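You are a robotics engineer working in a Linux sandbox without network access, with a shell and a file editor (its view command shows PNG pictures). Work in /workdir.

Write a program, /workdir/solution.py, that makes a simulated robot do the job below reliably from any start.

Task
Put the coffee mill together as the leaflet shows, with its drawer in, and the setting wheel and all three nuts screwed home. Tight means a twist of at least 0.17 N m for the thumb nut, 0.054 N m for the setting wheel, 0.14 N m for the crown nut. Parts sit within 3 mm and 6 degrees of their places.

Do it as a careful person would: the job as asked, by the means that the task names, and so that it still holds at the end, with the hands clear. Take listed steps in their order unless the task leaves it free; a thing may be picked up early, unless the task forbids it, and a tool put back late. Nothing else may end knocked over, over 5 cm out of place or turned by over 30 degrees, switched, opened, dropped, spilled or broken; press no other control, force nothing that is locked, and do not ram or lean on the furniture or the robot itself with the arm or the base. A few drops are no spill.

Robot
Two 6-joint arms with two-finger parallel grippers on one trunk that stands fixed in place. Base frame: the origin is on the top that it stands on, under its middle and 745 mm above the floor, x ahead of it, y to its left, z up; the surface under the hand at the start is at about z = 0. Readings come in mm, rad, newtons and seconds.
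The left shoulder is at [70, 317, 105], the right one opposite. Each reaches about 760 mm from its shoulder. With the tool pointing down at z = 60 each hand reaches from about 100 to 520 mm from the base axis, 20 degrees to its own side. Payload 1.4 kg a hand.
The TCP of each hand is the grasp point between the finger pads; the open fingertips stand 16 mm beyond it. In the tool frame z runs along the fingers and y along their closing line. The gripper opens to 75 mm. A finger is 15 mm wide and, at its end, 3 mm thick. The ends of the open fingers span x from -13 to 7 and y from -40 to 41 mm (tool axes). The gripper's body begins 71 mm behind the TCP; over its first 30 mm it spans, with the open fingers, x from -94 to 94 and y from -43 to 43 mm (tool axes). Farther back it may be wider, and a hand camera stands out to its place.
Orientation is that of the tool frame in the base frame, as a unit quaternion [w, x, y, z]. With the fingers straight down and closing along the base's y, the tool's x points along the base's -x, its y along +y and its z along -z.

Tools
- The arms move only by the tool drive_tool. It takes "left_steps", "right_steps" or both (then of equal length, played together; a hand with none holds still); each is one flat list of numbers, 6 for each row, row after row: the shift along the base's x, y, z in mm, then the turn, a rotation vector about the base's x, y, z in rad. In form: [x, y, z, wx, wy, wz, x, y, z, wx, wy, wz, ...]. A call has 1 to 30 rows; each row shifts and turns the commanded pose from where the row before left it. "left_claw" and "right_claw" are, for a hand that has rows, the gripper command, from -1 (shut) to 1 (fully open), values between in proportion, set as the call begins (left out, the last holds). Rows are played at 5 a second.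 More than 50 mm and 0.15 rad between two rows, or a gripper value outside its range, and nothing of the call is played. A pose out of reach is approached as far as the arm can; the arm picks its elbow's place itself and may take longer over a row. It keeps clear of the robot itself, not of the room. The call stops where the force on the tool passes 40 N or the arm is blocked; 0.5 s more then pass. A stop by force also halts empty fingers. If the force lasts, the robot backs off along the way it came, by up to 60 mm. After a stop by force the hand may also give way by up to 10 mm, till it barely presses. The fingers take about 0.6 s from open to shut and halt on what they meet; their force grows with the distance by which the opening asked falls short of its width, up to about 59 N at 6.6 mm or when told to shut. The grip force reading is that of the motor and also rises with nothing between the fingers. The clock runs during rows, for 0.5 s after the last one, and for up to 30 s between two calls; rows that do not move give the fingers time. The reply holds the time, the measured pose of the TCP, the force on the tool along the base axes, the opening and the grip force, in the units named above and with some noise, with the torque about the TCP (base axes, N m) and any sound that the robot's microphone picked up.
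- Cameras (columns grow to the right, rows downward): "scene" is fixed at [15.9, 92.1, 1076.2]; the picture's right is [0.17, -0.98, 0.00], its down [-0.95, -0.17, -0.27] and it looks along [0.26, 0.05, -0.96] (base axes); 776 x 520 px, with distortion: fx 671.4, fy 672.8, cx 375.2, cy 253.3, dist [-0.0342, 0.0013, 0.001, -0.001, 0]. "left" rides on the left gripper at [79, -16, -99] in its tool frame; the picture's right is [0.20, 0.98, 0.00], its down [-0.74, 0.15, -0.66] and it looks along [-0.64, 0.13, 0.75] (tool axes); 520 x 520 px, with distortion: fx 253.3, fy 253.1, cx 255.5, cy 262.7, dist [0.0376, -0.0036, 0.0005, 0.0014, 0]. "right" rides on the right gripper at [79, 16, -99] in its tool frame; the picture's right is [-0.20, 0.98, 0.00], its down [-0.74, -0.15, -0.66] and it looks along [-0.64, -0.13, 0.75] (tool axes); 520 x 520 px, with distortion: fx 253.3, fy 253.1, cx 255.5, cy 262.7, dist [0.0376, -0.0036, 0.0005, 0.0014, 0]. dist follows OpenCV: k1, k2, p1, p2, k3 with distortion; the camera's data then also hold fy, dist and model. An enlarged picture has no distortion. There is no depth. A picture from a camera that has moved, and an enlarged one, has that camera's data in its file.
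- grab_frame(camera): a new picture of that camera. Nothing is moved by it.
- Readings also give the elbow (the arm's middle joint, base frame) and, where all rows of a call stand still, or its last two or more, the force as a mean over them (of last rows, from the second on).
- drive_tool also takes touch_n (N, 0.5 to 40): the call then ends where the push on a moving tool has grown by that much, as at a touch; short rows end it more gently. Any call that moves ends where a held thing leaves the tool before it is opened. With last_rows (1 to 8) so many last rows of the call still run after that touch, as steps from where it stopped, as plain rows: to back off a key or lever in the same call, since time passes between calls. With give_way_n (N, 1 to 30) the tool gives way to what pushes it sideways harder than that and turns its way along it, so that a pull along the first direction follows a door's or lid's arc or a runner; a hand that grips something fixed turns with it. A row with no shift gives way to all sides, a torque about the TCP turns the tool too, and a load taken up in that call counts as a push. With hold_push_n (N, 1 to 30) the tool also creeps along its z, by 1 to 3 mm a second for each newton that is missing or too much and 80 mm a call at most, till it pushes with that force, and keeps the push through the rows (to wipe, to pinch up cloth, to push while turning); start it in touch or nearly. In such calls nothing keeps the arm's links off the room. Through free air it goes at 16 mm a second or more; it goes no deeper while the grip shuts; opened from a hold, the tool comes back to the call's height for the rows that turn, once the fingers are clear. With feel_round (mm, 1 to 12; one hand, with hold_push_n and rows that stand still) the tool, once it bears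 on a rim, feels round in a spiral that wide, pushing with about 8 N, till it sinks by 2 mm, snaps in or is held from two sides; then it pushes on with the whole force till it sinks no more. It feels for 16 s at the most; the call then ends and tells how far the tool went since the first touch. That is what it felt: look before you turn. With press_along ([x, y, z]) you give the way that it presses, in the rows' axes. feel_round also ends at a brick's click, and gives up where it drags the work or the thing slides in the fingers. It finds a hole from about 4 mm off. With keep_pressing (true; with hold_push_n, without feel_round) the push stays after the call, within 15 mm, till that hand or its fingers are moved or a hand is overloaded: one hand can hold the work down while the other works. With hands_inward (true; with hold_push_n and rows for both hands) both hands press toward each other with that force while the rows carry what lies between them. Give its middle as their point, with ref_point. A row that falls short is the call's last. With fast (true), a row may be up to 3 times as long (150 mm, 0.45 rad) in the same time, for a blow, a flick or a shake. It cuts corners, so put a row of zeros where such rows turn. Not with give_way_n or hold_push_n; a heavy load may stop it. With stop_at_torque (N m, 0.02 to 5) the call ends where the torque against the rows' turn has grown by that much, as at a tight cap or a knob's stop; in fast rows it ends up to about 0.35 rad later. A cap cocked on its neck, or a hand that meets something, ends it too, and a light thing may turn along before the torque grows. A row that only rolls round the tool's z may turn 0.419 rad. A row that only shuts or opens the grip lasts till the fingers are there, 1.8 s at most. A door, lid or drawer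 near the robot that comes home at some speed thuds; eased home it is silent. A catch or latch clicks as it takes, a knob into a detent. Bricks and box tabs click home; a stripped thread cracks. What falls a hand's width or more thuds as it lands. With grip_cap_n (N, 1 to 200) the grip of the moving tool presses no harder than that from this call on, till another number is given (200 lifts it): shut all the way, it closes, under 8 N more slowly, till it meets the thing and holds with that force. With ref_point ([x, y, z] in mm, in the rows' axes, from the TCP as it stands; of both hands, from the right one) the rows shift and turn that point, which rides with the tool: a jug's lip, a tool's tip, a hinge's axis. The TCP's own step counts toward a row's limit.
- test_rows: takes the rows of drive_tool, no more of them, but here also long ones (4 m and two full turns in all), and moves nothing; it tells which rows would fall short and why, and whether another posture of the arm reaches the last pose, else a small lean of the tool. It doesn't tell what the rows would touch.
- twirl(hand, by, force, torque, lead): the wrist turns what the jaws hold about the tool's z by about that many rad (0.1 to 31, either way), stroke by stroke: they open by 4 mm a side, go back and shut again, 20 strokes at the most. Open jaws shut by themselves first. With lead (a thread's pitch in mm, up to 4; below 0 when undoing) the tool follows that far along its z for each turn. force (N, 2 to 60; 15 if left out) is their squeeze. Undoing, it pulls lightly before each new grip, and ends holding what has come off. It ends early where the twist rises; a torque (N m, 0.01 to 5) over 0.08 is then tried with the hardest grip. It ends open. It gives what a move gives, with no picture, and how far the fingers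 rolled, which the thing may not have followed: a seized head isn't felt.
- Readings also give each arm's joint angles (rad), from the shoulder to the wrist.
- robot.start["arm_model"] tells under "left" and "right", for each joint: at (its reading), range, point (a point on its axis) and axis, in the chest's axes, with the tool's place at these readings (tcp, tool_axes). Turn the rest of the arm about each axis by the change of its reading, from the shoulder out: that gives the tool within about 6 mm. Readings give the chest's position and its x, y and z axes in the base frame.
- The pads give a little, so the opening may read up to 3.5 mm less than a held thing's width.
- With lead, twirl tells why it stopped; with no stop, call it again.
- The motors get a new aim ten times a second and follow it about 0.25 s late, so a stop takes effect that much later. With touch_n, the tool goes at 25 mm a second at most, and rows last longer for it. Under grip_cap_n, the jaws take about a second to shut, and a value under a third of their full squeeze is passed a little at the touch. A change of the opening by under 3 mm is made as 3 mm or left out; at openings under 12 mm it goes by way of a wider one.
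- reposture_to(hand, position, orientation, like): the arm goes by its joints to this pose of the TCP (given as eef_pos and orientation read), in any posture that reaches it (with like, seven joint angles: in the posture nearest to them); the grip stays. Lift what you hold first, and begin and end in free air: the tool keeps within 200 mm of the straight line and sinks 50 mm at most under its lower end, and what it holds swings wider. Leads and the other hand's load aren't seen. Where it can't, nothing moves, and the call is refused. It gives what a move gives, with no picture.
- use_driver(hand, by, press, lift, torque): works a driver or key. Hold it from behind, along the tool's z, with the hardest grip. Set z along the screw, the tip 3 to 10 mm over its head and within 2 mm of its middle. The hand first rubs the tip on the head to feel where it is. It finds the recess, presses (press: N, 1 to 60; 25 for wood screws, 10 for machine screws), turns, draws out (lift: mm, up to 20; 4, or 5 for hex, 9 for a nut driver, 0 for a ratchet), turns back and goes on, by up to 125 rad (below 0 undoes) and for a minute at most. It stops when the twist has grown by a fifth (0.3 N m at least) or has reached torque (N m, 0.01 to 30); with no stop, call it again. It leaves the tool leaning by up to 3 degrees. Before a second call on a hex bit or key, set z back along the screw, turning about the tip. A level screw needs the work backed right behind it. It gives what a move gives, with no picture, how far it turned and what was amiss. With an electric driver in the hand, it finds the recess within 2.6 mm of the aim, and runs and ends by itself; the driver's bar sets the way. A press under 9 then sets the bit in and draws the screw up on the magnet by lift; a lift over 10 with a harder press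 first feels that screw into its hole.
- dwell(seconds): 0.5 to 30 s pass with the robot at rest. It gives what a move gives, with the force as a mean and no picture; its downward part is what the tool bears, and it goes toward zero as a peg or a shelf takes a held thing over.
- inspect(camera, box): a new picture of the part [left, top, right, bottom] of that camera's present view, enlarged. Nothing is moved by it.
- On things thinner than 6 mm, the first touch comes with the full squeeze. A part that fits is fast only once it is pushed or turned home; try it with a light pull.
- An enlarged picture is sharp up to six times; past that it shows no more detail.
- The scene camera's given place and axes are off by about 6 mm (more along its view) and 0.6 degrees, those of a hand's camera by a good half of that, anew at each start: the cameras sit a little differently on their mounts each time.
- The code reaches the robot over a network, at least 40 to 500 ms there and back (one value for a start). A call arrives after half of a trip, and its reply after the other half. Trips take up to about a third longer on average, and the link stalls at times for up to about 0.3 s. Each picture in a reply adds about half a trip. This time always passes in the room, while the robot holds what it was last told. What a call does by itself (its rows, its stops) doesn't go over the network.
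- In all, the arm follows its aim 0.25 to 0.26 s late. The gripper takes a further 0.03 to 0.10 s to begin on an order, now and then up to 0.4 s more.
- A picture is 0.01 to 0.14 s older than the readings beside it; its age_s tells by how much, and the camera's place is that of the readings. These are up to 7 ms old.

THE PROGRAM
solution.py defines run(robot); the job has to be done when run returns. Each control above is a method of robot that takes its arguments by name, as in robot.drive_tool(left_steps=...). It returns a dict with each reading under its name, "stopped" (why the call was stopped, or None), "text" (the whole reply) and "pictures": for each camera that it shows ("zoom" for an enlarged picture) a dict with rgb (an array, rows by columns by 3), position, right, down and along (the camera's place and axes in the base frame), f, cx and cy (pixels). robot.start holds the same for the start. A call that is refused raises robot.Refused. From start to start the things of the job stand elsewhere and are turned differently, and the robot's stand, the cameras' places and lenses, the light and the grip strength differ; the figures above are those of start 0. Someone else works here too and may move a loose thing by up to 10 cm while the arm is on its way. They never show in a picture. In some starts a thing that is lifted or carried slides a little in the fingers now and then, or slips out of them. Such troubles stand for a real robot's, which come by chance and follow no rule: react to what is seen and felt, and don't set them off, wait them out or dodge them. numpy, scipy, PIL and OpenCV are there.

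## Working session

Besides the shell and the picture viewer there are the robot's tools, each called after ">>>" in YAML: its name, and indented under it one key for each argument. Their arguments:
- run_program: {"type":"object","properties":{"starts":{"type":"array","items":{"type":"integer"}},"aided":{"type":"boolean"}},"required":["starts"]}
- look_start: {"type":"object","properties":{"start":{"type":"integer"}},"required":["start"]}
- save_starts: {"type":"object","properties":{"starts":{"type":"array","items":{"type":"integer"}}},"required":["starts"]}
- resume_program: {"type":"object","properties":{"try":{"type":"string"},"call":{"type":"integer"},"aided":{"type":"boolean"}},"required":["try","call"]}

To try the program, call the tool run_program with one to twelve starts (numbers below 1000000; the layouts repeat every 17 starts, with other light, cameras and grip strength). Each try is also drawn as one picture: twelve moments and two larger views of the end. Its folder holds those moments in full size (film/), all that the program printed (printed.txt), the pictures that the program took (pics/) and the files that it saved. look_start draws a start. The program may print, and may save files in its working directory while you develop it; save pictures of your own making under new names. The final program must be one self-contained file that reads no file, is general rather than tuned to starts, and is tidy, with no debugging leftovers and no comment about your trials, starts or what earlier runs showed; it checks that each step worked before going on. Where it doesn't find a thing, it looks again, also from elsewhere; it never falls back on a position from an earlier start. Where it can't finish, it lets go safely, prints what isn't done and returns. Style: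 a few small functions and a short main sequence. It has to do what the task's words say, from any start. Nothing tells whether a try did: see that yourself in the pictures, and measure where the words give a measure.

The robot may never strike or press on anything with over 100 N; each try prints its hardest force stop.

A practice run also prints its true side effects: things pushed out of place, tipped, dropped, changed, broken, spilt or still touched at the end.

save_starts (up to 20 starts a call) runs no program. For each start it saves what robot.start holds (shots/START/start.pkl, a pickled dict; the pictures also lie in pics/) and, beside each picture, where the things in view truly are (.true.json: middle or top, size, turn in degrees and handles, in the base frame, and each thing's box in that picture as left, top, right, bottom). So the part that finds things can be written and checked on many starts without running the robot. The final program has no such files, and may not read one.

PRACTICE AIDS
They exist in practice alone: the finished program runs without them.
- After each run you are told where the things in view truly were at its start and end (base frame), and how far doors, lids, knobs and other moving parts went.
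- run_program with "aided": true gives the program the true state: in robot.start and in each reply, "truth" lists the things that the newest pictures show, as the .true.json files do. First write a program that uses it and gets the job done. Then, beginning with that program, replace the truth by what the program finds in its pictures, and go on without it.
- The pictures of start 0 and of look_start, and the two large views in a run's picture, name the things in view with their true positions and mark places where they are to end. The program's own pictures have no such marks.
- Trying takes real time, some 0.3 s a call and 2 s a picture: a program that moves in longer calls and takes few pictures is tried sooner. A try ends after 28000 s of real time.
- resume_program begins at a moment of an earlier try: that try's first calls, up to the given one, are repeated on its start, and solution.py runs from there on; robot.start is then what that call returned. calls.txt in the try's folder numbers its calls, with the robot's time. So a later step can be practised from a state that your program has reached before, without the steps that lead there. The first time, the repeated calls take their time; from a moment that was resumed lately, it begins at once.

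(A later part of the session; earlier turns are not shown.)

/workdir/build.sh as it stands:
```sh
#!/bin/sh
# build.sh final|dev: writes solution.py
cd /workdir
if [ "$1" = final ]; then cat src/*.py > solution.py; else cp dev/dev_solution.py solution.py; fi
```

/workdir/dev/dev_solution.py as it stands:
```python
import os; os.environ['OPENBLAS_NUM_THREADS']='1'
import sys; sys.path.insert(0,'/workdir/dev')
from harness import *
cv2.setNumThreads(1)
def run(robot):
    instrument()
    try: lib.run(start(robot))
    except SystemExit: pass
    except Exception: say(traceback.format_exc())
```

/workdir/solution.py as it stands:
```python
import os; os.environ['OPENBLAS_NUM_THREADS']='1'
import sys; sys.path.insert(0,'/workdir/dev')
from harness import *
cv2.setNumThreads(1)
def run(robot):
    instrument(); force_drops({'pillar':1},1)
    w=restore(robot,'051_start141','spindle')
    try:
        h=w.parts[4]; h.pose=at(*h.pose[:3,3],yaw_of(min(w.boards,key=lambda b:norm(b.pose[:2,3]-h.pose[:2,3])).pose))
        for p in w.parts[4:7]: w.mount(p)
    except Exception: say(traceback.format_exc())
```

```bash
cd /workdir && ls runs/052_start141 && cat dev/log.py && python3 dev/log.py 052_start141 | cut -c1-260
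```

```text
calls.txt
film
film.png
fits.txt
log.jsonl
my
out.txt
pics
printed.txt
solution.py
state_first_pillar.pkl
state_hopper.pkl
state_second_pillar.pkl
import sys,re,glob
# log.py run [from-part [to-part]] : compact log
run=sys.argv[1]; a=sys.argv[2] if len(sys.argv)>2 else None; b=sys.argv[3] if len(sys.argv)>3 else None
for d in sorted(glob.glob(f'/workdir/runs/{run}*')):
    print('#####',d.split('/')[-1]); on=not a; last=None; out=[]
    for l in open(d+'/out.txt'):
        if a and '== '+a in l: on=True
        if b and '== '+b in l: on=False
        l=re.sub(r'\|?stops so far: \d+, the hardest at \d+ N','',l.rstrip())
        if not on or 'NOT found' in l or l.endswith('drive_tool None ') or 'saved' in l or ('  found' in l and 'WRONG' not in l and 'box' in l): continue
        l=re.sub(r'; the commanded pose is now the measured one','',l); l=re.sub(r'\|?stopped in row \d+ \(\w+ hand\): the held thing left the tool',' LEFT',l)
        l=re.sub(r' cpu \d+','',l); l=re.sub(r' t=\d+','',l); l=re.sub(r' +',' ',l).replace('.0,',',').replace('.0]',']')
        if re.match(r'\[\d+\] (peck|rub)',l): out[-1]+=' |'+l.split('] ')[1]; continue
        out.append(l[:230])
    print('\n'.join(out))
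##### 052_start141
[0] == hopper
[11] took right 2.8 r 386 spin 9 hold [-1. 1. -0. -1. -1. -1.] |peck 84.5
[51] sits True [ -0. 0. 0. -0. -0. -117.9] [([0.6, 0.5, 81], 65, 0)]
[51] == first pillar
[62] took left 12.2 r 420 spin 2 hold [ 0. -0. -1. 0. 0. -0.]
[68] DROPPED first pillar [428. 485. 117.]
[68] TROUBLE dropped ['attach', 'present'] [([428, 563, 33], -89, 0, [8, 59]), ([416, 488, 15], -84, 90, [5, 24])]
[76] found first pillar [75] (433.1,488.8,13.8 yaw -173.7 tilt 90.0) [-8. -2. -1.] true tilt 90
[76] == first pillar
[85] took left 11.9 r 367 spin 23 hold [-1. 0. -1. -0. 0. 1.]
[91] put (300,225,0.0 yaw -120.0 tilt 0.0)
[99] took left 12.2 r 251 spin 13 hold [ 0. 1. -0. 0. -0. -0.] |peck 121.5
[136] sits True [ -0.3 0.1 0. 0. 0. -59.5] [([-416.1, 240.5, 7.7], -9, 0), ([-50.2, 0.4, 66.6], 8, 0)]
[136] == second pillar
[146] took left 12.6 r 445 spin 1 hold [ 0. -0. 1. 0. 0. 0.]
[151] DROPPED second pillar [460. 413. 141.]
[151] TROUBLE dropped ['attach', 'present'] [([450, 427, 15], -86, 90, [5, 24]), ([255, 161, 92], -72, 0, [67, 118])]
[159] found second pillar [158] (468.4,426,11.8 yaw -176.2 tilt 91.4) [-7. -3. -4.] true tilt 90
[159] == second pillar
[170] took left 11.9 r 370 spin 15 hold [-1. 0. -2. 0. 0. 0.]
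[176] put (300,225,0.0 yaw -120.0 tilt 0.0)
[185] took left 12.2 r 250 spin 13 hold [ 0. -1. -2. -0. 1. -1.]
[220] sits True [ 0. 0.3 0. 0. 0. -62.6] [([50.2, -0.1, 66.6], 52, 0), ([-50.2, 0.4, 66.6], 8, 0)]
```

```bash
cd /workdir && ./build.sh dev
```

```text
(no output)
```

>>> run_program:
  starts: [148,149,150,151,152,154]
  aided: true

```text
start 148: the program ran to its end; ended at 1951 s after 1218 calls; force stops 0; side effects: none; picture: runs/053_start148/film.png
truly, at the start (base frame, mm): mill box middle [333.0, 199.0, 69.0], turned -93.0 degrees; grounds drawer middle [260.0, 497.0, 29.0], turned -86.0 degrees; burr seat middle [276.0, 364.0, 21.0], turned 4.0 degrees; burr ring middle [404.0, 442.0, 18.0], turned -86.0 degrees; burr spindle middle [415.0, 366.0, 64.0], turned -86.0 degrees; bean hopper middle [432.0, -187.0, 24.0], turned -84.0 degrees; brass pillar middle [401.0, 544.0, 33.0], turned -86.0 degrees; brass pillar middle [405.0, 498.0, 33.0], turned -86.0 degrees; bearing bridge middle [392.0, -101.0, 19.0], turned 6.0 degrees; thrust washer middle [258.0, -115.0, 18.0], turned -84.0 degrees; mill crank middle [325.0, -44.0, 34.0], turned 6.0 degrees; thumb nut middle [249.0, -176.0, 14.0], turned -84.0 degrees; thumb nut middle [255.0, -230.0, 14.0], turned -84.0 degrees; setting wheel middle [314.0, -164.0, 13.0], turned -84.0 degrees; crown nut middle [320.0, -224.0, 17.0], turned -84.0 degrees; crank board middle [345.0, -131.0, 8.0], turned -84.0 degrees
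truly, at the end (base frame, mm): mill box middle [240.0, 85.0, 69.0], turned -91.0 degrees; grounds drawer middle [226.0, 86.0, 31.0], turned -91.0 degrees; burr seat middle [249.0, 84.0, 66.0], turned -90.0 degrees; burr ring middle [249.0, 84.0, 77.0], turned -179.0 degrees; burr spindle middle [249.0, 84.0, 111.0], turned 173.0 degrees; bean hopper middle [249.0, 84.0, 97.0], turned 28.0 degrees; brass pillar middle [250.0, 134.0, 92.0], turned -147.0 degrees; brass pillar middle [248.0, 34.0, 92.0], turned -178.0 degrees; bearing bridge middle [249.0, 84.0, 120.0], turned -92.0 degrees; mill crank middle [249.0, 64.0, 161.0], turned -91.0 degrees; thumb nut middle [248.0, 35.0, 129.0], turned -41.0 degrees; thumb nut middle [249.0, 135.0, 129.0], turned -14.0 degrees; setting wheel middle [249.0, 84.0, 133.0], turned -96.0 degrees; crown nut middle [249.0, 84.0, 160.0], turned 102.0 degrees; burr board middle [329.0, 440.0, 11.0], turned -86.0 degrees
Trouble with the hopper: the hopper doesn't sit right.

start 149: the program ran to its end; ended at 1335 s after 668 calls; force stops 0; side effects: none; picture: runs/053_start149/film.png
truly, at the start (base frame, mm): mill box middle [350.0, -71.0, 69.0], turned -81.0 degrees; grounds drawer middle [282.0, 305.0, 29.0], turned -97.0 degrees; burr seat middle [271.0, 171.0, 21.0], turned -7.0 degrees; burr ring middle [412.0, 222.0, 18.0], turned -97.0 degrees; burr spindle middle [407.0, 146.0, 64.0], turned -97.0 degrees; bean hopper middle [424.0, -389.0, 24.0], turned -85.0 degrees; brass pillar middle [430.0, 323.0, 33.0], turned -97.0 degrees; brass pillar middle [424.0, 277.0, 33.0], turned -97.0 degrees; bearing bridge middle [386.0, -302.0, 19.0], turned 5.0 degrees; thrust washer middle [252.0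, -313.0, 18.0], turned -85.0 degrees; mill crank middle [320.0, -244.0, 34.0], turned 5.0 degrees; thumb nut middle [242.0, -374.0, 14.0], turned -85.0 degrees; setting wheel middle [306.0, -364.0, 13.0], turned -85.0 degrees; crown nut middle [311.0, -424.0, 17.0], turned -85.0 degrees; crank board middle [339.0, -331.0, 8.0], turned -85.0 degrees; burr board middle [338.0, 235.0, 11.0], turned -97.0 degrees
truly, at the end (base frame, mm): mill box middle [225.0, -93.0, 69.0], turned 114.0 degrees; grounds drawer middle [239.0, -87.0, 31.0], turned 113.0 degrees; burr seat middle [218.0, -95.0, 67.0], turned -66.0 degrees; burr ring middle [218.0, -95.0, 77.0], turned -157.0 degrees; burr spindle middle [217.0, -95.0, 111.0], turned 173.0 degrees; bean hopper middle [218.0, -95.0, 97.0], turned 50.0 degrees; brass pillar middle [237.0, -142.0, 92.0], turned 145.0 degrees; brass pillar middle [198.0, -50.0, 92.0], turned -156.0 degrees; bearing bridge middle [386.0, -302.0, 19.0], turned 5.0 degrees; thrust washer middle [252.0, -313.0, 18.0], turned -85.0 degrees; mill crank middle [320.0, -244.0, 34.0], turned 5.0 degrees; thumb nut middle [242.0, -374.0, 14.0], turned -85.0 degrees; thumb nut middle [246.0, -429.0, 14.0], turned -85.0 degrees; setting wheel middle [306.0, -364.0, 13.0], turned -85.0 degrees; crown nut middle [311.0, -424.0, 17.0], turned -85.0 degrees; crank board middle [339.0, -331.0, 8.0], turned -85.0 degrees
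Trouble with the hopper: the hopper doesn't sit right.
Trouble with the hopper: the hopper doesn't sit right.
Trouble with the hopper: the hopper doesn't sit right.
Trouble with the hopper: the hopper doesn't sit right.
Trouble with the bridge: the bridge is out of reach.
Trouble with the bridge: the bridge is out of reach.
Trouble with the bridge: the bridge is out of reach.
Trouble with the bridge: the bridge is out of reach.
Trouble with the bridge: the bridge is out of reach.
Trouble with the bridge: the bridge is out of reach.
Trouble with the bridge: the bridge is out of reach.
Stopped: the bridge couldn't be put on. Not done: bridge, first thumb nut, second thumb nut, thrust washer, setting wheel, crank, crown nut.

start 150: the program ran to its end; ended at 947 s after 413 calls; force stops 0; side effects: none; picture: runs/053_start150/film.png
truly, at the start (base frame, mm): mill box middle [196.0, 213.0, 69.0], turned -90.0 degrees; grounds drawer middle [195.0, 535.0, 29.0], turned -92.0 degrees; burr seat middle [197.0, 401.0, 21.0], turned -2.0 degrees; burr ring middle [332.0, 464.0, 18.0], turned -92.0 degrees; burr spindle middle [335.0, 388.0, 64.0], turned -92.0 degrees; bean hopper middle [330.0, -170.0, 24.0], turned -95.0 degrees; brass pillar middle [341.0, 566.0, 33.0], turned -92.0 degrees; brass pillar middle [339.0, 520.0, 33.0], turned -92.0 degrees; bearing bridge middle [307.0, -78.0, 19.0], turned -5.0 degrees; thrust washer middle [172.0, -67.0, 18.0], turned -95.0 degrees; mill crank middle [251.0, -10.0, 34.0], turned -5.0 degrees; thumb nut middle [153.0, -125.0, 14.0], turned -95.0 degrees; thumb nut middle [148.0, -180.0, 14.0], turned -95.0 degrees; setting wheel middle [218.0, -126.0, 13.0], turned -95.0 degrees; crown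 nut middle [213.0, -185.0, 17.0], turned -95.0 degrees; burr board middle [257.0, 471.0, 11.0], turned -92.0 degrees
truly, at the end (base frame, mm): mill box middle [240.0, 135.0, 69.0], turned -79.0 degrees; grounds drawer middle [226.0, 131.0, 31.0], turned -79.0 degrees; burr seat middle [249.0, 137.0, 67.0], turned -79.0 degrees; burr ring middle [249.0, 137.0, 77.0], turned 164.0 degrees; burr spindle middle [74.0, 123.0, 10.0], turned 81.0 degrees; bean hopper middle [330.0, -170.0, 24.0], turned -95.0 degrees; brass pillar middle [341.0, 566.0, 33.0], turned -92.0 degrees; brass pillar middle [339.0, 520.0, 33.0], turned -92.0 degrees; bearing bridge middle [307.0, -78.0, 19.0], turned -5.0 degrees; thrust washer middle [172.0, -67.0, 18.0], turned -95.0 degrees; mill crank middle [251.0, -10.0, 34.0], turned -5.0 degrees; thumb nut middle [153.0, -125.0, 14.0], turned -95.0 degrees; thumb nut middle [148.0, -180.0, 14.0], turned -95.0 degrees; setting wheel middle [218.0, -126.0, 13.0], turned -95.0 degrees; crown nut middle [213.0, -185.0, 17.0], turned -95.0 degrees; burr board middle [257.0, 471.0, 11.0], turned -92.0 degrees
Trouble with the spindle: the left hand was stopped: stopped in row 9 (left hand): the held thing left the tool; the commanded pose is now the measured one.
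Trouble with the spindle: the spindle is out of reach.
Trouble with the spindle: the spindle isn't where it was.
Trouble with the spindle: the left hand was stopped: it fell short.
Trouble with the spindle: the left hand was stopped: it fell short.
Trouble with the spindle: the left hand was stopped: it fell short.
Trouble with the spindle: the left hand was stopped: it fell short.
Stopped: the spindle couldn't be put on. Not done: spindle, hopper, first pillar, second pillar, bridge, first thumb nut, second thumb nut, thrust washer, setting wheel, crank, crown nut.

start 151: the program ran to its end; ended at 10665 s after 9000 calls; force stops 0; side effects: none; picture: runs/053_start151/film.png
truly, at the start (base frame, mm): mill box middle [354.0, 203.0, 69.0], turned -67.0 degrees; grounds drawer middle [292.0, 540.0, 29.0], turned -100.0 degrees; burr seat middle [275.0, 407.0, 21.0], turned -10.0 degrees; burr ring middle [418.0, 451.0, 18.0], turned -100.0 degrees; burr spindle middle [410.0, 376.0, 64.0], turned -100.0 degrees; bean hopper middle [428.0, -208.0, 24.0], turned -92.0 degrees; brass pillar middle [441.0, 551.0, 33.0], turned -100.0 degrees; brass pillar middle [433.0, 506.0, 33.0], turned -100.0 degrees; bearing bridge middle [402.0, -117.0, 19.0], turned -2.0 degrees; thrust washer middle [267.0, -112.0, 18.0], turned -92.0 degrees; mill crank middle [343.0, -52.0, 34.0], turned -2.0 degrees; thumb nut middle [249.0, -171.0, 14.0], turned -92.0 degrees; thumb nut middle [247.0, -226.0, 14.0], turned -92.0 degrees; setting wheel middle [315.0, -169.0, 13.0], turned -92.0 degrees; crown nut middle [312.0, -228.0, 17.0], turned -92.0 degrees; crank board middle [351.0, -140.0, 8.0], turned -92.0 degrees
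truly, at the end (base frame, mm): mill box middle [189.0, 78.0, 69.0], turned -112.0 degrees; grounds drawer middle [176.0, 84.0, 31.0], turned -112.0 degrees; burr seat middle [197.0, 75.0, 66.0], turned -112.0 degrees; burr ring middle [197.0, 75.0, 77.0], turned 159.0 degrees; burr spindle middle [197.0, 75.0, 111.0], turned 70.0 degrees; bean hopper middle [197.0, 75.0, 97.0], turned -50.0 degrees; brass pillar middle [216.0, 122.0, 92.0], turned -170.0 degrees; brass pillar middle [179.0, 29.0, 92.0], turned 167.0 degrees; bearing bridge middle [198.0, 75.0, 120.0], turned 68.0 degrees; mill crank middle [191.0, 56.0, 161.0], turned -110.0 degrees; thumb nut middle [216.0, 121.0, 129.0], turned -62.0 degrees; thumb nut middle [178.0, 28.0, 129.0], turned 77.0 degrees; burr board middle [345.0, 468.0, 11.0], turned -100.0 degrees
Trouble with the bridge: the bridge doesn't go down.
Trouble with the bridge: the bridge doesn't go down.
Trouble with the setting wheel: the right hand was stopped: it fell short.

start 152: the program ran to its end; ended at 2381 s after 1203 calls; force stops 0; side effects: none; picture: runs/053_start152/film.png
truly, at the start (base frame, mm): mill box middle [364.0, 183.0, 69.0], turned -95.0 degrees; grounds drawer middle [244.0, 496.0, 29.0], turned -80.0 degrees; burr seat middle [274.0, 365.0, 21.0], turned 10.0 degrees; burr ring middle [393.0, 456.0, 18.0], turned -80.0 degrees; burr spindle middle [411.0, 382.0, 64.0], turned -80.0 degrees; bean hopper middle [443.0, -160.0, 24.0], turned -87.0 degrees; brass pillar middle [379.0, 557.0, 33.0], turned -80.0 degrees; brass pillar middle [388.0, 512.0, 33.0], turned -80.0 degrees; bearing bridge middle [409.0, -71.0, 19.0], turned 3.0 degrees; thrust washer middle [274.0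, -78.0, 18.0], turned -87.0 degrees; mill crank middle [344.0, -12.0, 34.0], turned 3.0 degrees; thumb nut middle [262.0, -139.0, 14.0], turned -87.0 degrees; thumb nut middle [265.0, -194.0, 14.0], turned -87.0 degrees; setting wheel middle [327.0, -131.0, 13.0], turned -87.0 degrees; crown nut middle [330.0, -191.0, 17.0], turned -87.0 degrees; burr board middle [318.0, 447.0, 11.0], turned -80.0 degrees
truly, at the end (base frame, mm): mill box middle [246.0, 115.0, 69.0], turned -82.0 degrees; grounds drawer middle [232.0, 113.0, 31.0], turned -82.0 degrees; burr seat middle [255.0, 115.0, 66.0], turned -82.0 degrees; burr ring middle [255.0, 115.0, 77.0], turned -167.0 degrees; burr spindle middle [255.0, 115.0, 111.0], turned -172.0 degrees; bean hopper middle [255.0, 115.0, 97.0], turned -12.0 degrees; brass pillar middle [262.0, 66.0, 92.0], turned -167.0 degrees; brass pillar middle [247.0, 165.0, 92.0], turned -134.0 degrees; burr board middle [318.0, 447.0, 11.0], turned -79.0 degrees
Trouble with the burr seat: the left hand was stopped: stopped in row 7 (left hand): the held thing left the tool; the commanded pose is now the measured one.
Trouble with the crown nut: the box isn't where it was.

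start 154: the program ran to its end; ended at 1816 s after 1189 calls; force stops 0; side effects: none; picture: runs/053_start154/film.png
truly, at the start (base frame, mm): mill box middle [395.0, -87.0, 69.0], turned -66.0 degrees; grounds drawer middle [296.0, 275.0, 29.0], turned -94.0 degrees; burr seat middle [294.0, 141.0, 21.0], turned -4.0 degrees; burr ring middle [431.0, 200.0, 18.0], turned -94.0 degrees; burr spindle middle [431.0, 124.0, 64.0], turned -94.0 degrees; bean hopper middle [425.0, -420.0, 24.0], turned -91.0 degrees; brass pillar middle [443.0, 302.0, 33.0], turned -94.0 degrees; brass pillar middle [440.0, 256.0, 33.0], turned -94.0 degrees; bearing bridge middle [398.0, -330.0, 19.0], turned -1.0 degrees; thrust washer middle [263.0, -326.0, 18.0], turned -91.0 degrees; mill crank middle [338.0, -265.0, 34.0], turned -1.0 degrees; thumb nut middle [246.0, -386.0, 14.0], turned -91.0 degrees; thumb nut middle [245.0, -441.0, 14.0], turned -91.0 degrees; setting wheel middle [311.0, -383.0, 13.0], turned -91.0 degrees; crown nut middle [310.0, -442.0, 17.0], turned -91.0 degrees; crank board middle [347.0, -353.0, 8.0], turned -91.0 degrees
truly, at the end (base frame, mm): mill box middle [239.0, -90.0, 69.0], turned 99.0 degrees; grounds drawer middle [253.0, -89.0, 31.0], turned 99.0 degrees; burr seat middle [230.0, -92.0, 66.0], turned 100.0 degrees; burr ring middle [230.0, -93.0, 77.0], turned -170.0 degrees; burr spindle middle [231.0, -92.0, 111.0], turned -171.0 degrees; bean hopper middle [230.0, -93.0, 97.0], turned 9.0 degrees; brass pillar middle [238.0, -141.0, 92.0], turned 129.0 degrees; brass pillar middle [223.0, -42.0, 92.0], turned -172.0 degrees; bearing bridge middle [231.0, -92.0, 120.0], turned 99.0 degrees; mill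 crank middle [228.0, -72.0, 161.0], turned 99.0 degrees; thumb nut middle [223.0, -43.0, 129.0], turned 22.0 degrees; setting wheel middle [231.0, -92.0, 133.0], turned -46.0 degrees; crown nut middle [231.0, -92.0, 160.0], turned -50.0 degrees; crank board middle [347.0, -353.0, 8.0], turned -91.0 degrees
Trouble with the burr seat: the box isn't where it was.
Trouble with the setting wheel: the setting wheel isn't where it was.
```

```bash
cd /workdir && python3 dev/log.py 053_start148 | cut -c1-240; python3 dev/log.py 053_start149 hopper | cut -c1-240 | head -60
```

```text
##### 053_start148
[3] leaflet 3 [[[771, 387], [521, 388], [520, -38], [770, -39]]]
[38] found first board [37] (323.7,436.1,3.0 yaw 95.0 tilt 0.0) ?
[39] found second board [37] (349.7,-139.2,0.0 yaw 96.6 tilt 0.0) ?
[74] found drawer [72, 73] (215.1,496.7,6.8 yaw -85.9 tilt 0.0) [-7, 2, -2] 0
[75] found burr seat [72, 73] (269.3,365.3,17.0 yaw 4.1 tilt 0.0) [-7, 1, 0] 0
[76] found burr ring [72, 73] (397.4,442.8,9.2 yaw 94.0 tilt 0.0) [-7, 1, 1] 0
[80] found spindle [72, 73] (408.4,367.4,22.9 yaw 94.0 tilt 0.0) [-7, 1, 0] 0
[81] found hopper [72, 73] (422,-185.6,8.5 yaw 95.7 tilt 0.0) [-10, 1, 1] 0
[82] found first pillar [72, 73] (396.1,545.9,7.8 yaw 94.0 tilt 0.0) [-5, 2, 0] 0
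[83] found second pillar [72, 73] (399.7,500,7.6 yaw 94.0 tilt 0.0) [-5, 2, 0] 0
[84] found bridge [72, 73] (383.4,-98.7,15.8 yaw 6.0 tilt 0.0) [-9, 2, 0] -0
[85] found first thumb nut [72, 73] (245.5,-228.7,8.6 yaw 95.7 tilt 0.0) [-10, 1, 1] 0
[86] found second thumb nut [72, 73] (239.8,-174.1,8.7 yaw 95.7 tilt 0.0) [-9, 2, 1] 0
[87] found thrust washer [72, 73] (248.5,-113.1,17.0 yaw 95.7 tilt 0.0) [-10, 2, 1] 0
[88] found setting wheel [72, 73] (303.8,-162.3,8.7 yaw 95.7 tilt 0.0) [-10, 2, 1] 0
[89] found crank [72, 73] (296,-44,15.9 yaw 5.6 tilt 0.0) [-9, 2, 0] -0
[92] found crown nut [72, 73] (310.2,-221.8,8.5 yaw 95.7 tilt 0.0) [-10, 2, 0] 0
[92] cal [1 1 3 3 2 4 2 3 2 2 1 4 3 2 2 2 3 8 2 6 8 1 2 1 2 2]
[92] == drawer
[101] MOVED mill box [333. 199. 69.] [337. 96. 69.] -90.0 0
[108] box left (335,90,0.0 yaw -90.0 tilt 0.0) (336.5,93.5,0.1 yaw -89.9 tilt 0.0)
[116] took left 16.7 r 234 spin 52 hold [ 0. 0. -1. -0. 0. 1.]
[155] sits True [ 0.9 -1.2 0. 0. 0. -0.1] [([1, -60.9, 10.8], 0, 0)]
[155] == burr seat
[164] MOVED mill box [351. 93. 69.] [260. 88. 69.] -91.0 0
[165] MOVED mill box [260. 88. 69.] [250. 87. 69.] -90.0 0
[171] box left (230,90,0.0 yaw -90.0 tilt 0.0) (236.5,87.7,-0.5 yaw -90.4 tilt 0.0)
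[174] drawer out 3.5 [([0, -63.8, 10.8], 0, 0, [10, 51])]
[185] drawer out 0.6 [([-1, -60.8, 10.8], 0, 0, [10, 51])]
[193] took left 61.6 r 215 spin 13 hold [ 1. -0. 0. 0. -0. -0.]
[237] sits True [-0.4 0.2 0. 0. 0. 0.5] [([0, 0.5, 62.5], 0, 0)]
[237] == burr ring
[247] took left 51.3 r 361 spin 19 hold [-0. 2. -3. 1. 0. -0.]
[270] sits True [-0.8 0.2 0. 0. 0. 89.8] [([0, 0.5, 67], -91, 0)]
[270] == spindle
[283] took left 9.1 r 351 spin 7 hold [-0. -1. -0. 0. -0. -0.]
[315] sits True [ -1. 0.5 0. 0. 0. 149.3] [([0, 0.5, 69.5], -31, 0)]
[315] == hopper
[326] took right 3.0 r 386 spin 14 hold [-0. 1. -1. -1. -1. -1.] |peck 85.4 |peck 85.6
[374] sits True [ -0.6 0.8 2.9 0.1 0.2 -80.3] [([0, 0.5, 84], 108, 0)]
[374] TROUBLE the hopper doesn't sit right ['attach'] [([248, 88, 100], 18, 0, [84, 117])]
[381] == hopper |peck 84.5
[407] sits True [ -0.4 1. 0. 0. 0. -82.2] [([0, 1.5, 81], 115, 0)]
[407] == first pillar
[416] took left 12.2 r 413 spin 2 hold [-0. -0. 0. 1. -0. -0.]
[449] sits True [ -0.2 0.2 0. 0. 0. 124.7] [([-50, 1.5, 66.6], -57, 0), ([-411, 157.5, 7.6], 4, 0)]
[449] == second pillar
[461] took left 12.2 r 392 spin 3 hold [-0. -0. -4. 1. 0. -0.]
[504] sits True [-0.3 -0.2 0. 0. 0. 86.6] [([-50, 1.5, 66.6], -57, 0), ([50, -0.5, 66.6], -88, 0)]
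[504] == bridge
[513] took left 19.4 r 514 spin 57 hold [ 1. -0. -1. 1. 1. 0.] |peck 121.3 |peck 121.8 |rub 1
[559] sits True [-0.2 0.4 0. 0. 0. -0.3] [([1, 0.5, 118], -1, 0)]
[559] == first thumb nut
[568] took right 22.8 r 191 spin 45 hold [-1. 1. -2. 0. -0. 0.]
[575] put (120,-15,0.0 yaw 90.0 tilt 0.0)
[587] took left 23.9 r 315 spin 11 hold [ 1. 0. -1. 0. -0. -0.]
[668] >> drive_tool stopped in row 17 (left hand): the torque grew by the amount asked stopped in row 17 (left hand): the torque grew by the amount asked
[671] tighten True 123.3 [7, 77] [-30]
[675] sits True [ -0.3 -0.1 -0.1 0. 0. -89. ] [([261.8, 5.1, 8], 7, 0), ([-50.1, -0.4, 123], 77, 0)]
[675] == second thumb nut
[689] took left 22.0 r 505 spin 15 hold [-3. -1. 3. -0. -0. -0.]
[782] >> drive_tool stopped in row 15 (left hand): the torque grew by the amount asked stopped in row 15 (left hand): the torque grew by the amount asked
[786] tighten True 123.5 [50, 77] [-30]
[790] sits True [ -0.2 0.2 -0.3 -0. -0. -121.4] [([49.9, 0.4, 123], 50, 0), ([-50.1, -0.4, 123], 77, 0)]
[790] == thrust washer
[799] took left 19.4 r 454 spin 56 hold [-0. -0. -1. 0. -0. 0.] |peck 151.0 |peck 142.7
[834] sits True [ -0.2 1. 0. 0. 0. 149.9] [([0.8, 0.5, 123], -21, 0)]
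[834] == setting wheel
[844] took left 31.9 r 523 spin 8 hold [ 1. 0. 1. 0. -0. -0.]
[941] tighten True 126.8 [-5] [-96]
[945] sits True [ -0.2 0.1 0.6 -0. -0. -116.8] [([0.9, -0.5, 128], -5, 0)]
[945] == crank
[967] took left 19.8 r 414 spin 61 hold [-0. -0. 0. 0. -0. -0.]
[990] sits True [-0.8 0.3 0. 0. 0. 0. ] [([-0.4, -0.2, 143], 0, 0)]
[990] == crown nut
[999] took right 20.9 r 254 spin 11 hold [-0. -0. -1. 0. -1. -0.]
[1007] put (120,0,0.0 yaw -150.0 tilt 0.0)
[1019] took left 20.1 r 299 spin 12 hold [-1. -2. -1. 0. -0. -0.]
[1169] crank -16.9 [([0.4, 0.4, 143], -16, 0, [143, 179])]
[1183] knob 23.2
[1189] >> drive_tool stopped in row 4 (left hand): the torque grew by the amount asked stopped in row 4 (left hand): the torque grew by the amount asked
[1193] tighten True 151.2 [177] [-111]
[1200] sits True [-0.6 -0.1 0.3 0. 0. 31.8] [([0.8, 0.5, 151.5], 177, 0)]
[1211] crank -0.5 [([0.5, 0.9, 143], 0, 0, [143, 179])]
[1214] drawer out 0.6 [([-0.8, -60.9, 10.8], 0, 0, [10, 51])]
##### 053_start149
[301] == hopper
[310] took right 2.7 r 325 spin 14 hold [-1. 3. -1. -1. -1. 1.] |peck 81.1 |peck 81.5
[354] sits True [ -0.1 -0.9 3.1 -0.3 0. 100.3] [([-0.3, -1.8, 84], -72, 0)]
[354] TROUBLE the hopper doesn't sit right ['attach'] [([218, -96, 100], 42, 0, [84, 117])]
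[359] == hopper |peck 82.3 |rub 1
[387] sits True [ -0. -0.5 3. -1.2 0.7 100.7] [([0.5, 0, 84], -71, 1)]
[387] TROUBLE the hopper doesn't sit right ['attach'] [([217, -96, 100], 43, 1, [83, 117])]
[392] == hopper |peck 81.5 |rub 1
[422] sits True [ 0.1 -0.8 3. -0.7 -0.2 101.2] [([0.1, -0.9, 84], -70, 1)]
[422] TROUBLE the hopper doesn't sit right ['attach'] [([218, -96, 100], 44, 1, [84, 117])]
[427] == hopper |peck 81.1 |rub 1
[455] sits True [ 0.1 -0.9 2.9 -0.7 -0.4 102.1] [([0.1, -0.9, 84], -70, 1)]
[455] TROUBLE the hopper doesn't sit right ['attach'] [([218, -96, 100], 44, 1, [84, 117])]
[460] == hopper |peck 81.7 |rub 1
[489] sits True [ 0.1 -0.9 0. 0. 0. 104.9] [([1, -1.3, 81], -64, 0)]
[489] == first pillar
[498] took left 12.9 r 376 spin 11 hold [-0. 1. -2. 0. -0. -0.]
[507] put (120,0,0.0 yaw 0.0 tilt 0.0)
[519] took right 12.8 r 303 spin 11 hold [-0. 0. -0. 0. -0. 0.]
[558] sits True [ -0.2 0.2 0. -0. -0. -150.5] [([-49.6, 0.5, 66.7], 31, 0), ([257.1, -340.8, 7.7], 149, 0)]
[558] == second pillar
[567] took left 12.9 r 370 spin 4 hold [-0. -0. -3. 1. -1. -0.] |peck 119.2 |peck 119.2 |rub 1
[615] sits True [ -0.1 0.3 0. 0. 0. -89.2] [([-49.6, 0.5, 66.7], 31, 0), ([50.3, -1.3, 66.7], 90, 0)]
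[615] == bridge
[615] TROUBLE the bridge is out of reach ['attach', 'fetch', 'pass_on'] [([386, -302, 19], 5, 0, [16, 22])]
[624] found bridge [623] (398.4,-303,10.6 yaw 4.9 tilt 3.3) [12, -1, -5] -0
[624] == bridge
[624] TROUBLE the bridge is out of reach ['attach', 'fetch', 'pass_on'] [([386, -302, 19], 5, 0, [16, 22])]
[632] found bridge [631] (399.4,-303.7,11.6 yaw 4.8 tilt 3.9) [13, -2, -4] -0
[632] == bridge
[632] TROUBLE the bridge is out of reach ['attach', 'fetch', 'pass_on'] [([386, -302, 19], 5, 0, [16, 22])]
[640] found bridge [639] (399.4,-302.6,11.3 yaw 5.0 tilt 3.5) [13, -1, -5] -0
[640] == bridge
[640] TROUBLE the bridge is out of reach ['attach', 'fetch', 'pass_on'] [([386, -302, 19], 5, 0, [16, 22])]
[648] found bridge [647] (399.5,-302.9,11.4 yaw 5.0 tilt 3.6) [13, -1, -5] -0
[648] == bridge
[648] TROUBLE the bridge is out of reach ['attach', 'fetch', 'pass_on'] [([386, -302, 19], 5, 0, [16, 22])]
[656] found bridge [655] (397.3,-302.6,15.5 yaw 4.6 tilt 0.0) [11, -1, -1] -0
[656] == bridge
[656] TROUBLE the bridge is out of reach ['attach', 'fetch', 'pass_on'] [([386, -302, 19], 5, 0, [16, 22])]
[664] found bridge [663] (399.5,-303.1,11.3 yaw 5.0 tilt 3.9) [14, -1, -5] -0
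[664] == bridge
[664] TROUBLE the bridge is out of reach ['attach', 'fetch', 'pass_on'] [([386, -302, 19], 5, 0, [16, 22])]
```

```bash
cd /workdir && python3 dev/log.py 053_start150 spindle | cut -c1-260 | head -50; python3 dev/log.py 053_start151 bridge | cut -c1-300 | head -70
```

```text
##### 053_start150
[249] == spindle
[259] took left 9.2 r 291 spin 11 hold [-0. 0. -2. 0. 0. 0.]
[260] >> drive_tool LEFT LEFT
[260] TROUBLE the left hand was stopped: LEFT ['attach', 'present', 'move', 'travel'] [([274, 242, 9], -17, 98, [-15, 34])]
[271] found spindle [267] (421.8,121.4,27.7 yaw 94.9 tilt 99.5) [154. -80. 12.] true tilt 98 WRONG
[271] == spindle
[271] TROUBLE the spindle is out of reach ['attach', 'fetch', 'pass_on'] [([274, 242, 9], -17, 98, [-15, 34])]
[303] found spindle [299] (308.2,273.6,24.1 yaw -139.2 tilt 98.0) [3. 5. 9.] true tilt 98
[303] == spindle
[315] took left 8.9 r 225 spin 49 hold [ -2. -0. 1. -1. -11. 1.]
[331] >> drive_tool LEFT LEFT
[331] put (135,645,16.1 yaw 180.0 tilt 98.0)
[334] TROUBLE the spindle isn't where it was ['attach', 'fetch', 'take', 'grasp', 'approach', 'sight'] [([81, 641, 10], 82, 97, [-17, 37])]
[346] found spindle [343] (136.9,636.8,24.0 yaw -177.2 tilt 98.0) [15. -6. 8.] true tilt 97 WRONG
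[346] == spindle
[354] took left 9.2 r 338 spin 84 hold [-1. 0. 0. -0. -1. 0.]
[361] put (120,120,16.1 yaw 180.0 tilt 98.0)
[363] >> drive_tool None left hand out of reach, approached as far as the arm can: row 16 (row 16: the arm would meet the robot's body; short by 3.0 mm and 0.105 rad)
[364] >> drive_tool None left hand out of reach, approached as far as the arm can: row 2 (row 2: the arm would meet the robot's body; short by 12.0 mm and 0.052 rad)
[364] TROUBLE the left hand was stopped: it fell short ['attach', 'fetch', 'take', 'grasp', 'approach', 'move', 'travel'] [([74, 123, 10], 81, 97, [-17, 37])]
[375] found spindle [372] (121.1,120.9,16.5 yaw -179.1 tilt 98.0) [ 6. -3. 1.] true tilt 97
[375] == spindle
[377] >> drive_tool None left hand out of reach, approached as far as the arm can: row 19 (row 19: the arm would meet the robot's body; short by 4.0 mm and 0.07 rad)|the left forearm leant on something, up to 8 N
[377] TROUBLE the left hand was stopped: it fell short ['attach', 'fetch', 'take', 'grasp', 'approach', 'move', 'travel'] [([74, 123, 10], 81, 97, [-17, 37])]
[378] >> drive_tool None the left forearm leant on something, up to 6 N
[395] found spindle [391] (122.5,122.2,17.2 yaw -179.4 tilt 98.0) [ 7. -1. 1.] true tilt 97
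[395] == spindle
[397] >> drive_tool None left hand out of reach, approached as far as the arm can: row 13 (row 13: the arm would meet the robot's body; short by 6.0 mm and 0.087 rad)|the left forearm leant on something, up to 14 N
[397] TROUBLE the left hand was stopped: it fell short ['attach', 'fetch', 'take', 'grasp', 'approach', 'move', 'travel'] [([74, 123, 10], 81, 97, [-17, 37])]
[398] >> drive_tool None the left forearm leant on something, up to 13 N
[406] found spindle [405] (120.9,121.4,16.6 yaw -179.3 tilt 98.0) [ 6. -2. 1.] true tilt 97
[406] == spindle
[408] >> drive_tool None left hand out of reach, approached as far as the arm can: row 20 (row 20: the arm would meet the robot's body; short by 4.0 mm and 0.07 rad)|the left forearm leant on something, up to 6 N
[408] TROUBLE the left hand was stopped: it fell short ['attach', 'fetch', 'take', 'grasp', 'approach', 'move', 'travel'] [([74, 123, 10], 81, 97, [-17, 37])]
[409] >> drive_tool None the left forearm leant on something, up to 5 N
##### 053_start151
[475] == bridge
[485] took right 19.6 r 388 spin 29 hold [-2. -0. -2. -0. -0. -0.] |peck 122.8 |peck 122.6 |rub 1 |rub 2 |peck 122.6 |peck 122.7 |rub 1 |rub 2 |peck 122.4 |peck 122.5 |rub 1 |peck 125.0 |peck 122.7 |peck 125.9 |peck 122.1 |peck 125.9 |peck 122.8 |peck 125.8 |rub 1 |peck 124.0 |peck 122.8 |peck 125.8
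[7362] TROUBLE the bridge doesn't go down ['attach', 'put_down', 'lower'] [([195, 75, 167], 67, 0, [164, 171])]
[7369] == bridge |peck 138.5 |peck 142.7 |rub 1 |rub 2 |rub 3 |peck 138.8 |rub 1 |rub 2 |rub 3 |peck 138.5 |peck 143.2 |rub 1 |rub 2 |peck 138.5 |peck 143.0 |rub 1 |rub 2 |rub 3 |rub 4 |peck 139.0 |peck 143.2 |rub 1 |peck 140.3 |rub 1 |rub 2 |peck 139.9 |rub 1 |rub 2 |peck 140.1 |rub 1 |rub 2 |peck 
[7964] TROUBLE the bridge doesn't go down ['attach', 'put_down', 'lower'] [([196, 74, 148], 67, 0, [145, 151])]
[7979] put (411.7,-120,16.1 yaw 177.6 tilt 0.0)
[7985] found bridge [7984] (413.3,-114.1,15.6 yaw 1.3 tilt 0.0) [9, -1, 0] 0
[7985] == bridge
[7994] took right 19.6 r 391 spin 26 hold [-0. 0. -5. -0. 0. -0.] |peck 143.4 |peck 136.9 |rub 1 |peck 138.3 |peck 143.0 |rub 1 |rub 2 |rub 3 |peck 137.8 |peck 142.9 |rub 1 |rub 2 |peck 138.3 |rub 1 |rub 2 |rub 3 |rub 4 |peck 138.1 |peck 142.8 |peck 138.3 |peck 142.8 |rub 1 |rub 2 |peck 138.9 |rub 1
[8301] sits True [ -0.4 0.8 0. 0. 0. 179.8] [([-0.2, 0, 118], 179, 0)]
[8301] == first thumb nut
[8311] took left 22.3 r 512 spin 4 hold [-0. 0. -0. 1. -1. 0.]
[8403] >> drive_tool stopped in row 19 (left hand): the torque grew by the amount asked stopped in row 19 (left hand): the torque grew by the amount asked
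[8408] tighten True 123.6 [48, 20] [-92]
[8412] sits True [ -0.2 0.2 0.1 -0. -0. -119.1] [([-50, 0.4, 123], 48, 0), ([262.5, 161.2, 8], 20, 0)]
[8412] == second thumb nut
[8420] took right 23.8 r 203 spin 22 hold [ 0. 1. -2. 0. -0. -0.]
[8431] put (120,-15,0.0 yaw -150.0 tilt 0.0)
[8443] took left 22.3 r 319 spin 11 hold [ 1. 1. -0. 0. -0. -0.]
[8531] >> drive_tool stopped in row 16 (left hand): the torque grew by the amount asked stopped in row 16 (left hand): the torque grew by the amount asked
[8534] tighten True 123.4 [49, -171] [-91]
[8538] sits True [-0.2 0.2 -0.2 0. 0. 28.6] [([-49.6, -0.5, 123], 49, 0), ([49.6, -0.3, 123], -171, 0)]
[8538] == thrust washer
[8553] took left 20.1 r 465 spin 45 hold [-0. -0. -0. 1. -0. -0.]
[8586] sits True [ -0.3 0.7 0. 0. 0. 150.9] [([-0.2, 0, 123], -29, 0)]
[8586] == setting wheel
[8594] took left 31.6 r 539 spin 2 hold [ 0. 0. -1. 0. -0. 0.]
[8595] >> drive_tool None right hand out of reach, approached as far as the arm can: row 10 (row 10: the arm would meet the other arm; short by 12.0 mm and 0.035 rad)
[8596] TROUBLE the right hand was stopped: it fell short ['attach', 'present', 'move', 'withdraw', 'travel'] [([317, -171, 44], -92, 1, [39, 49])]
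[8602] == setting wheel
[8696] tighten True 127.0 [15] [-137]
[8700] sits True [ -0.1 0.3 0.8 -0. -0. -119.3] [([-0.2, 0, 128], 15, 0)]
[8700] == crank
[8726] took left 19.6 r 442 spin 50 hold [ 1. -0. -1. 0. 0. 0.]
[8749] sits True [-0.5 1.2 0. 0. 0. 0.1] [([0.1, -0.3, 143], 0, 0)]
[8749] == crown nut
[8757] took right 19.3 r 264 spin 14 hold [ 0. -0. 0. -1. -0. 0.]
[8764] put (120,-30,0.0 yaw 180.0 tilt 0.0)
[8776] took left 19.3 r 328 spin 19 hold [-0. 1. 0. 0. -1. 1.] |peck 159.0 |peck 163.2
[8949] crank 1.3 [([0.7, 0.3, 143], 2, 0, [143, 179])]
[8960] knob 22.8
[8966] >> drive_tool stopped in row 11 (left hand): the torque grew by the amount asked stopped in row 11 (left hand): the torque grew by the amount asked
[8974] tighten True 151.0 [55] [-176]
[8982] sits True [ -1.3 0.8 0.5 0. 0. -29.6] [([-0.2, 0, 151.5], 55, 0)]
[8993] crank 0.9 [([-0.6, 0.9, 143], 2, 0, [143, 179])]
[8996] drawer out 0.9 [([-0.7, -61.2, 10.8], 0, 0, [10, 51])]
```

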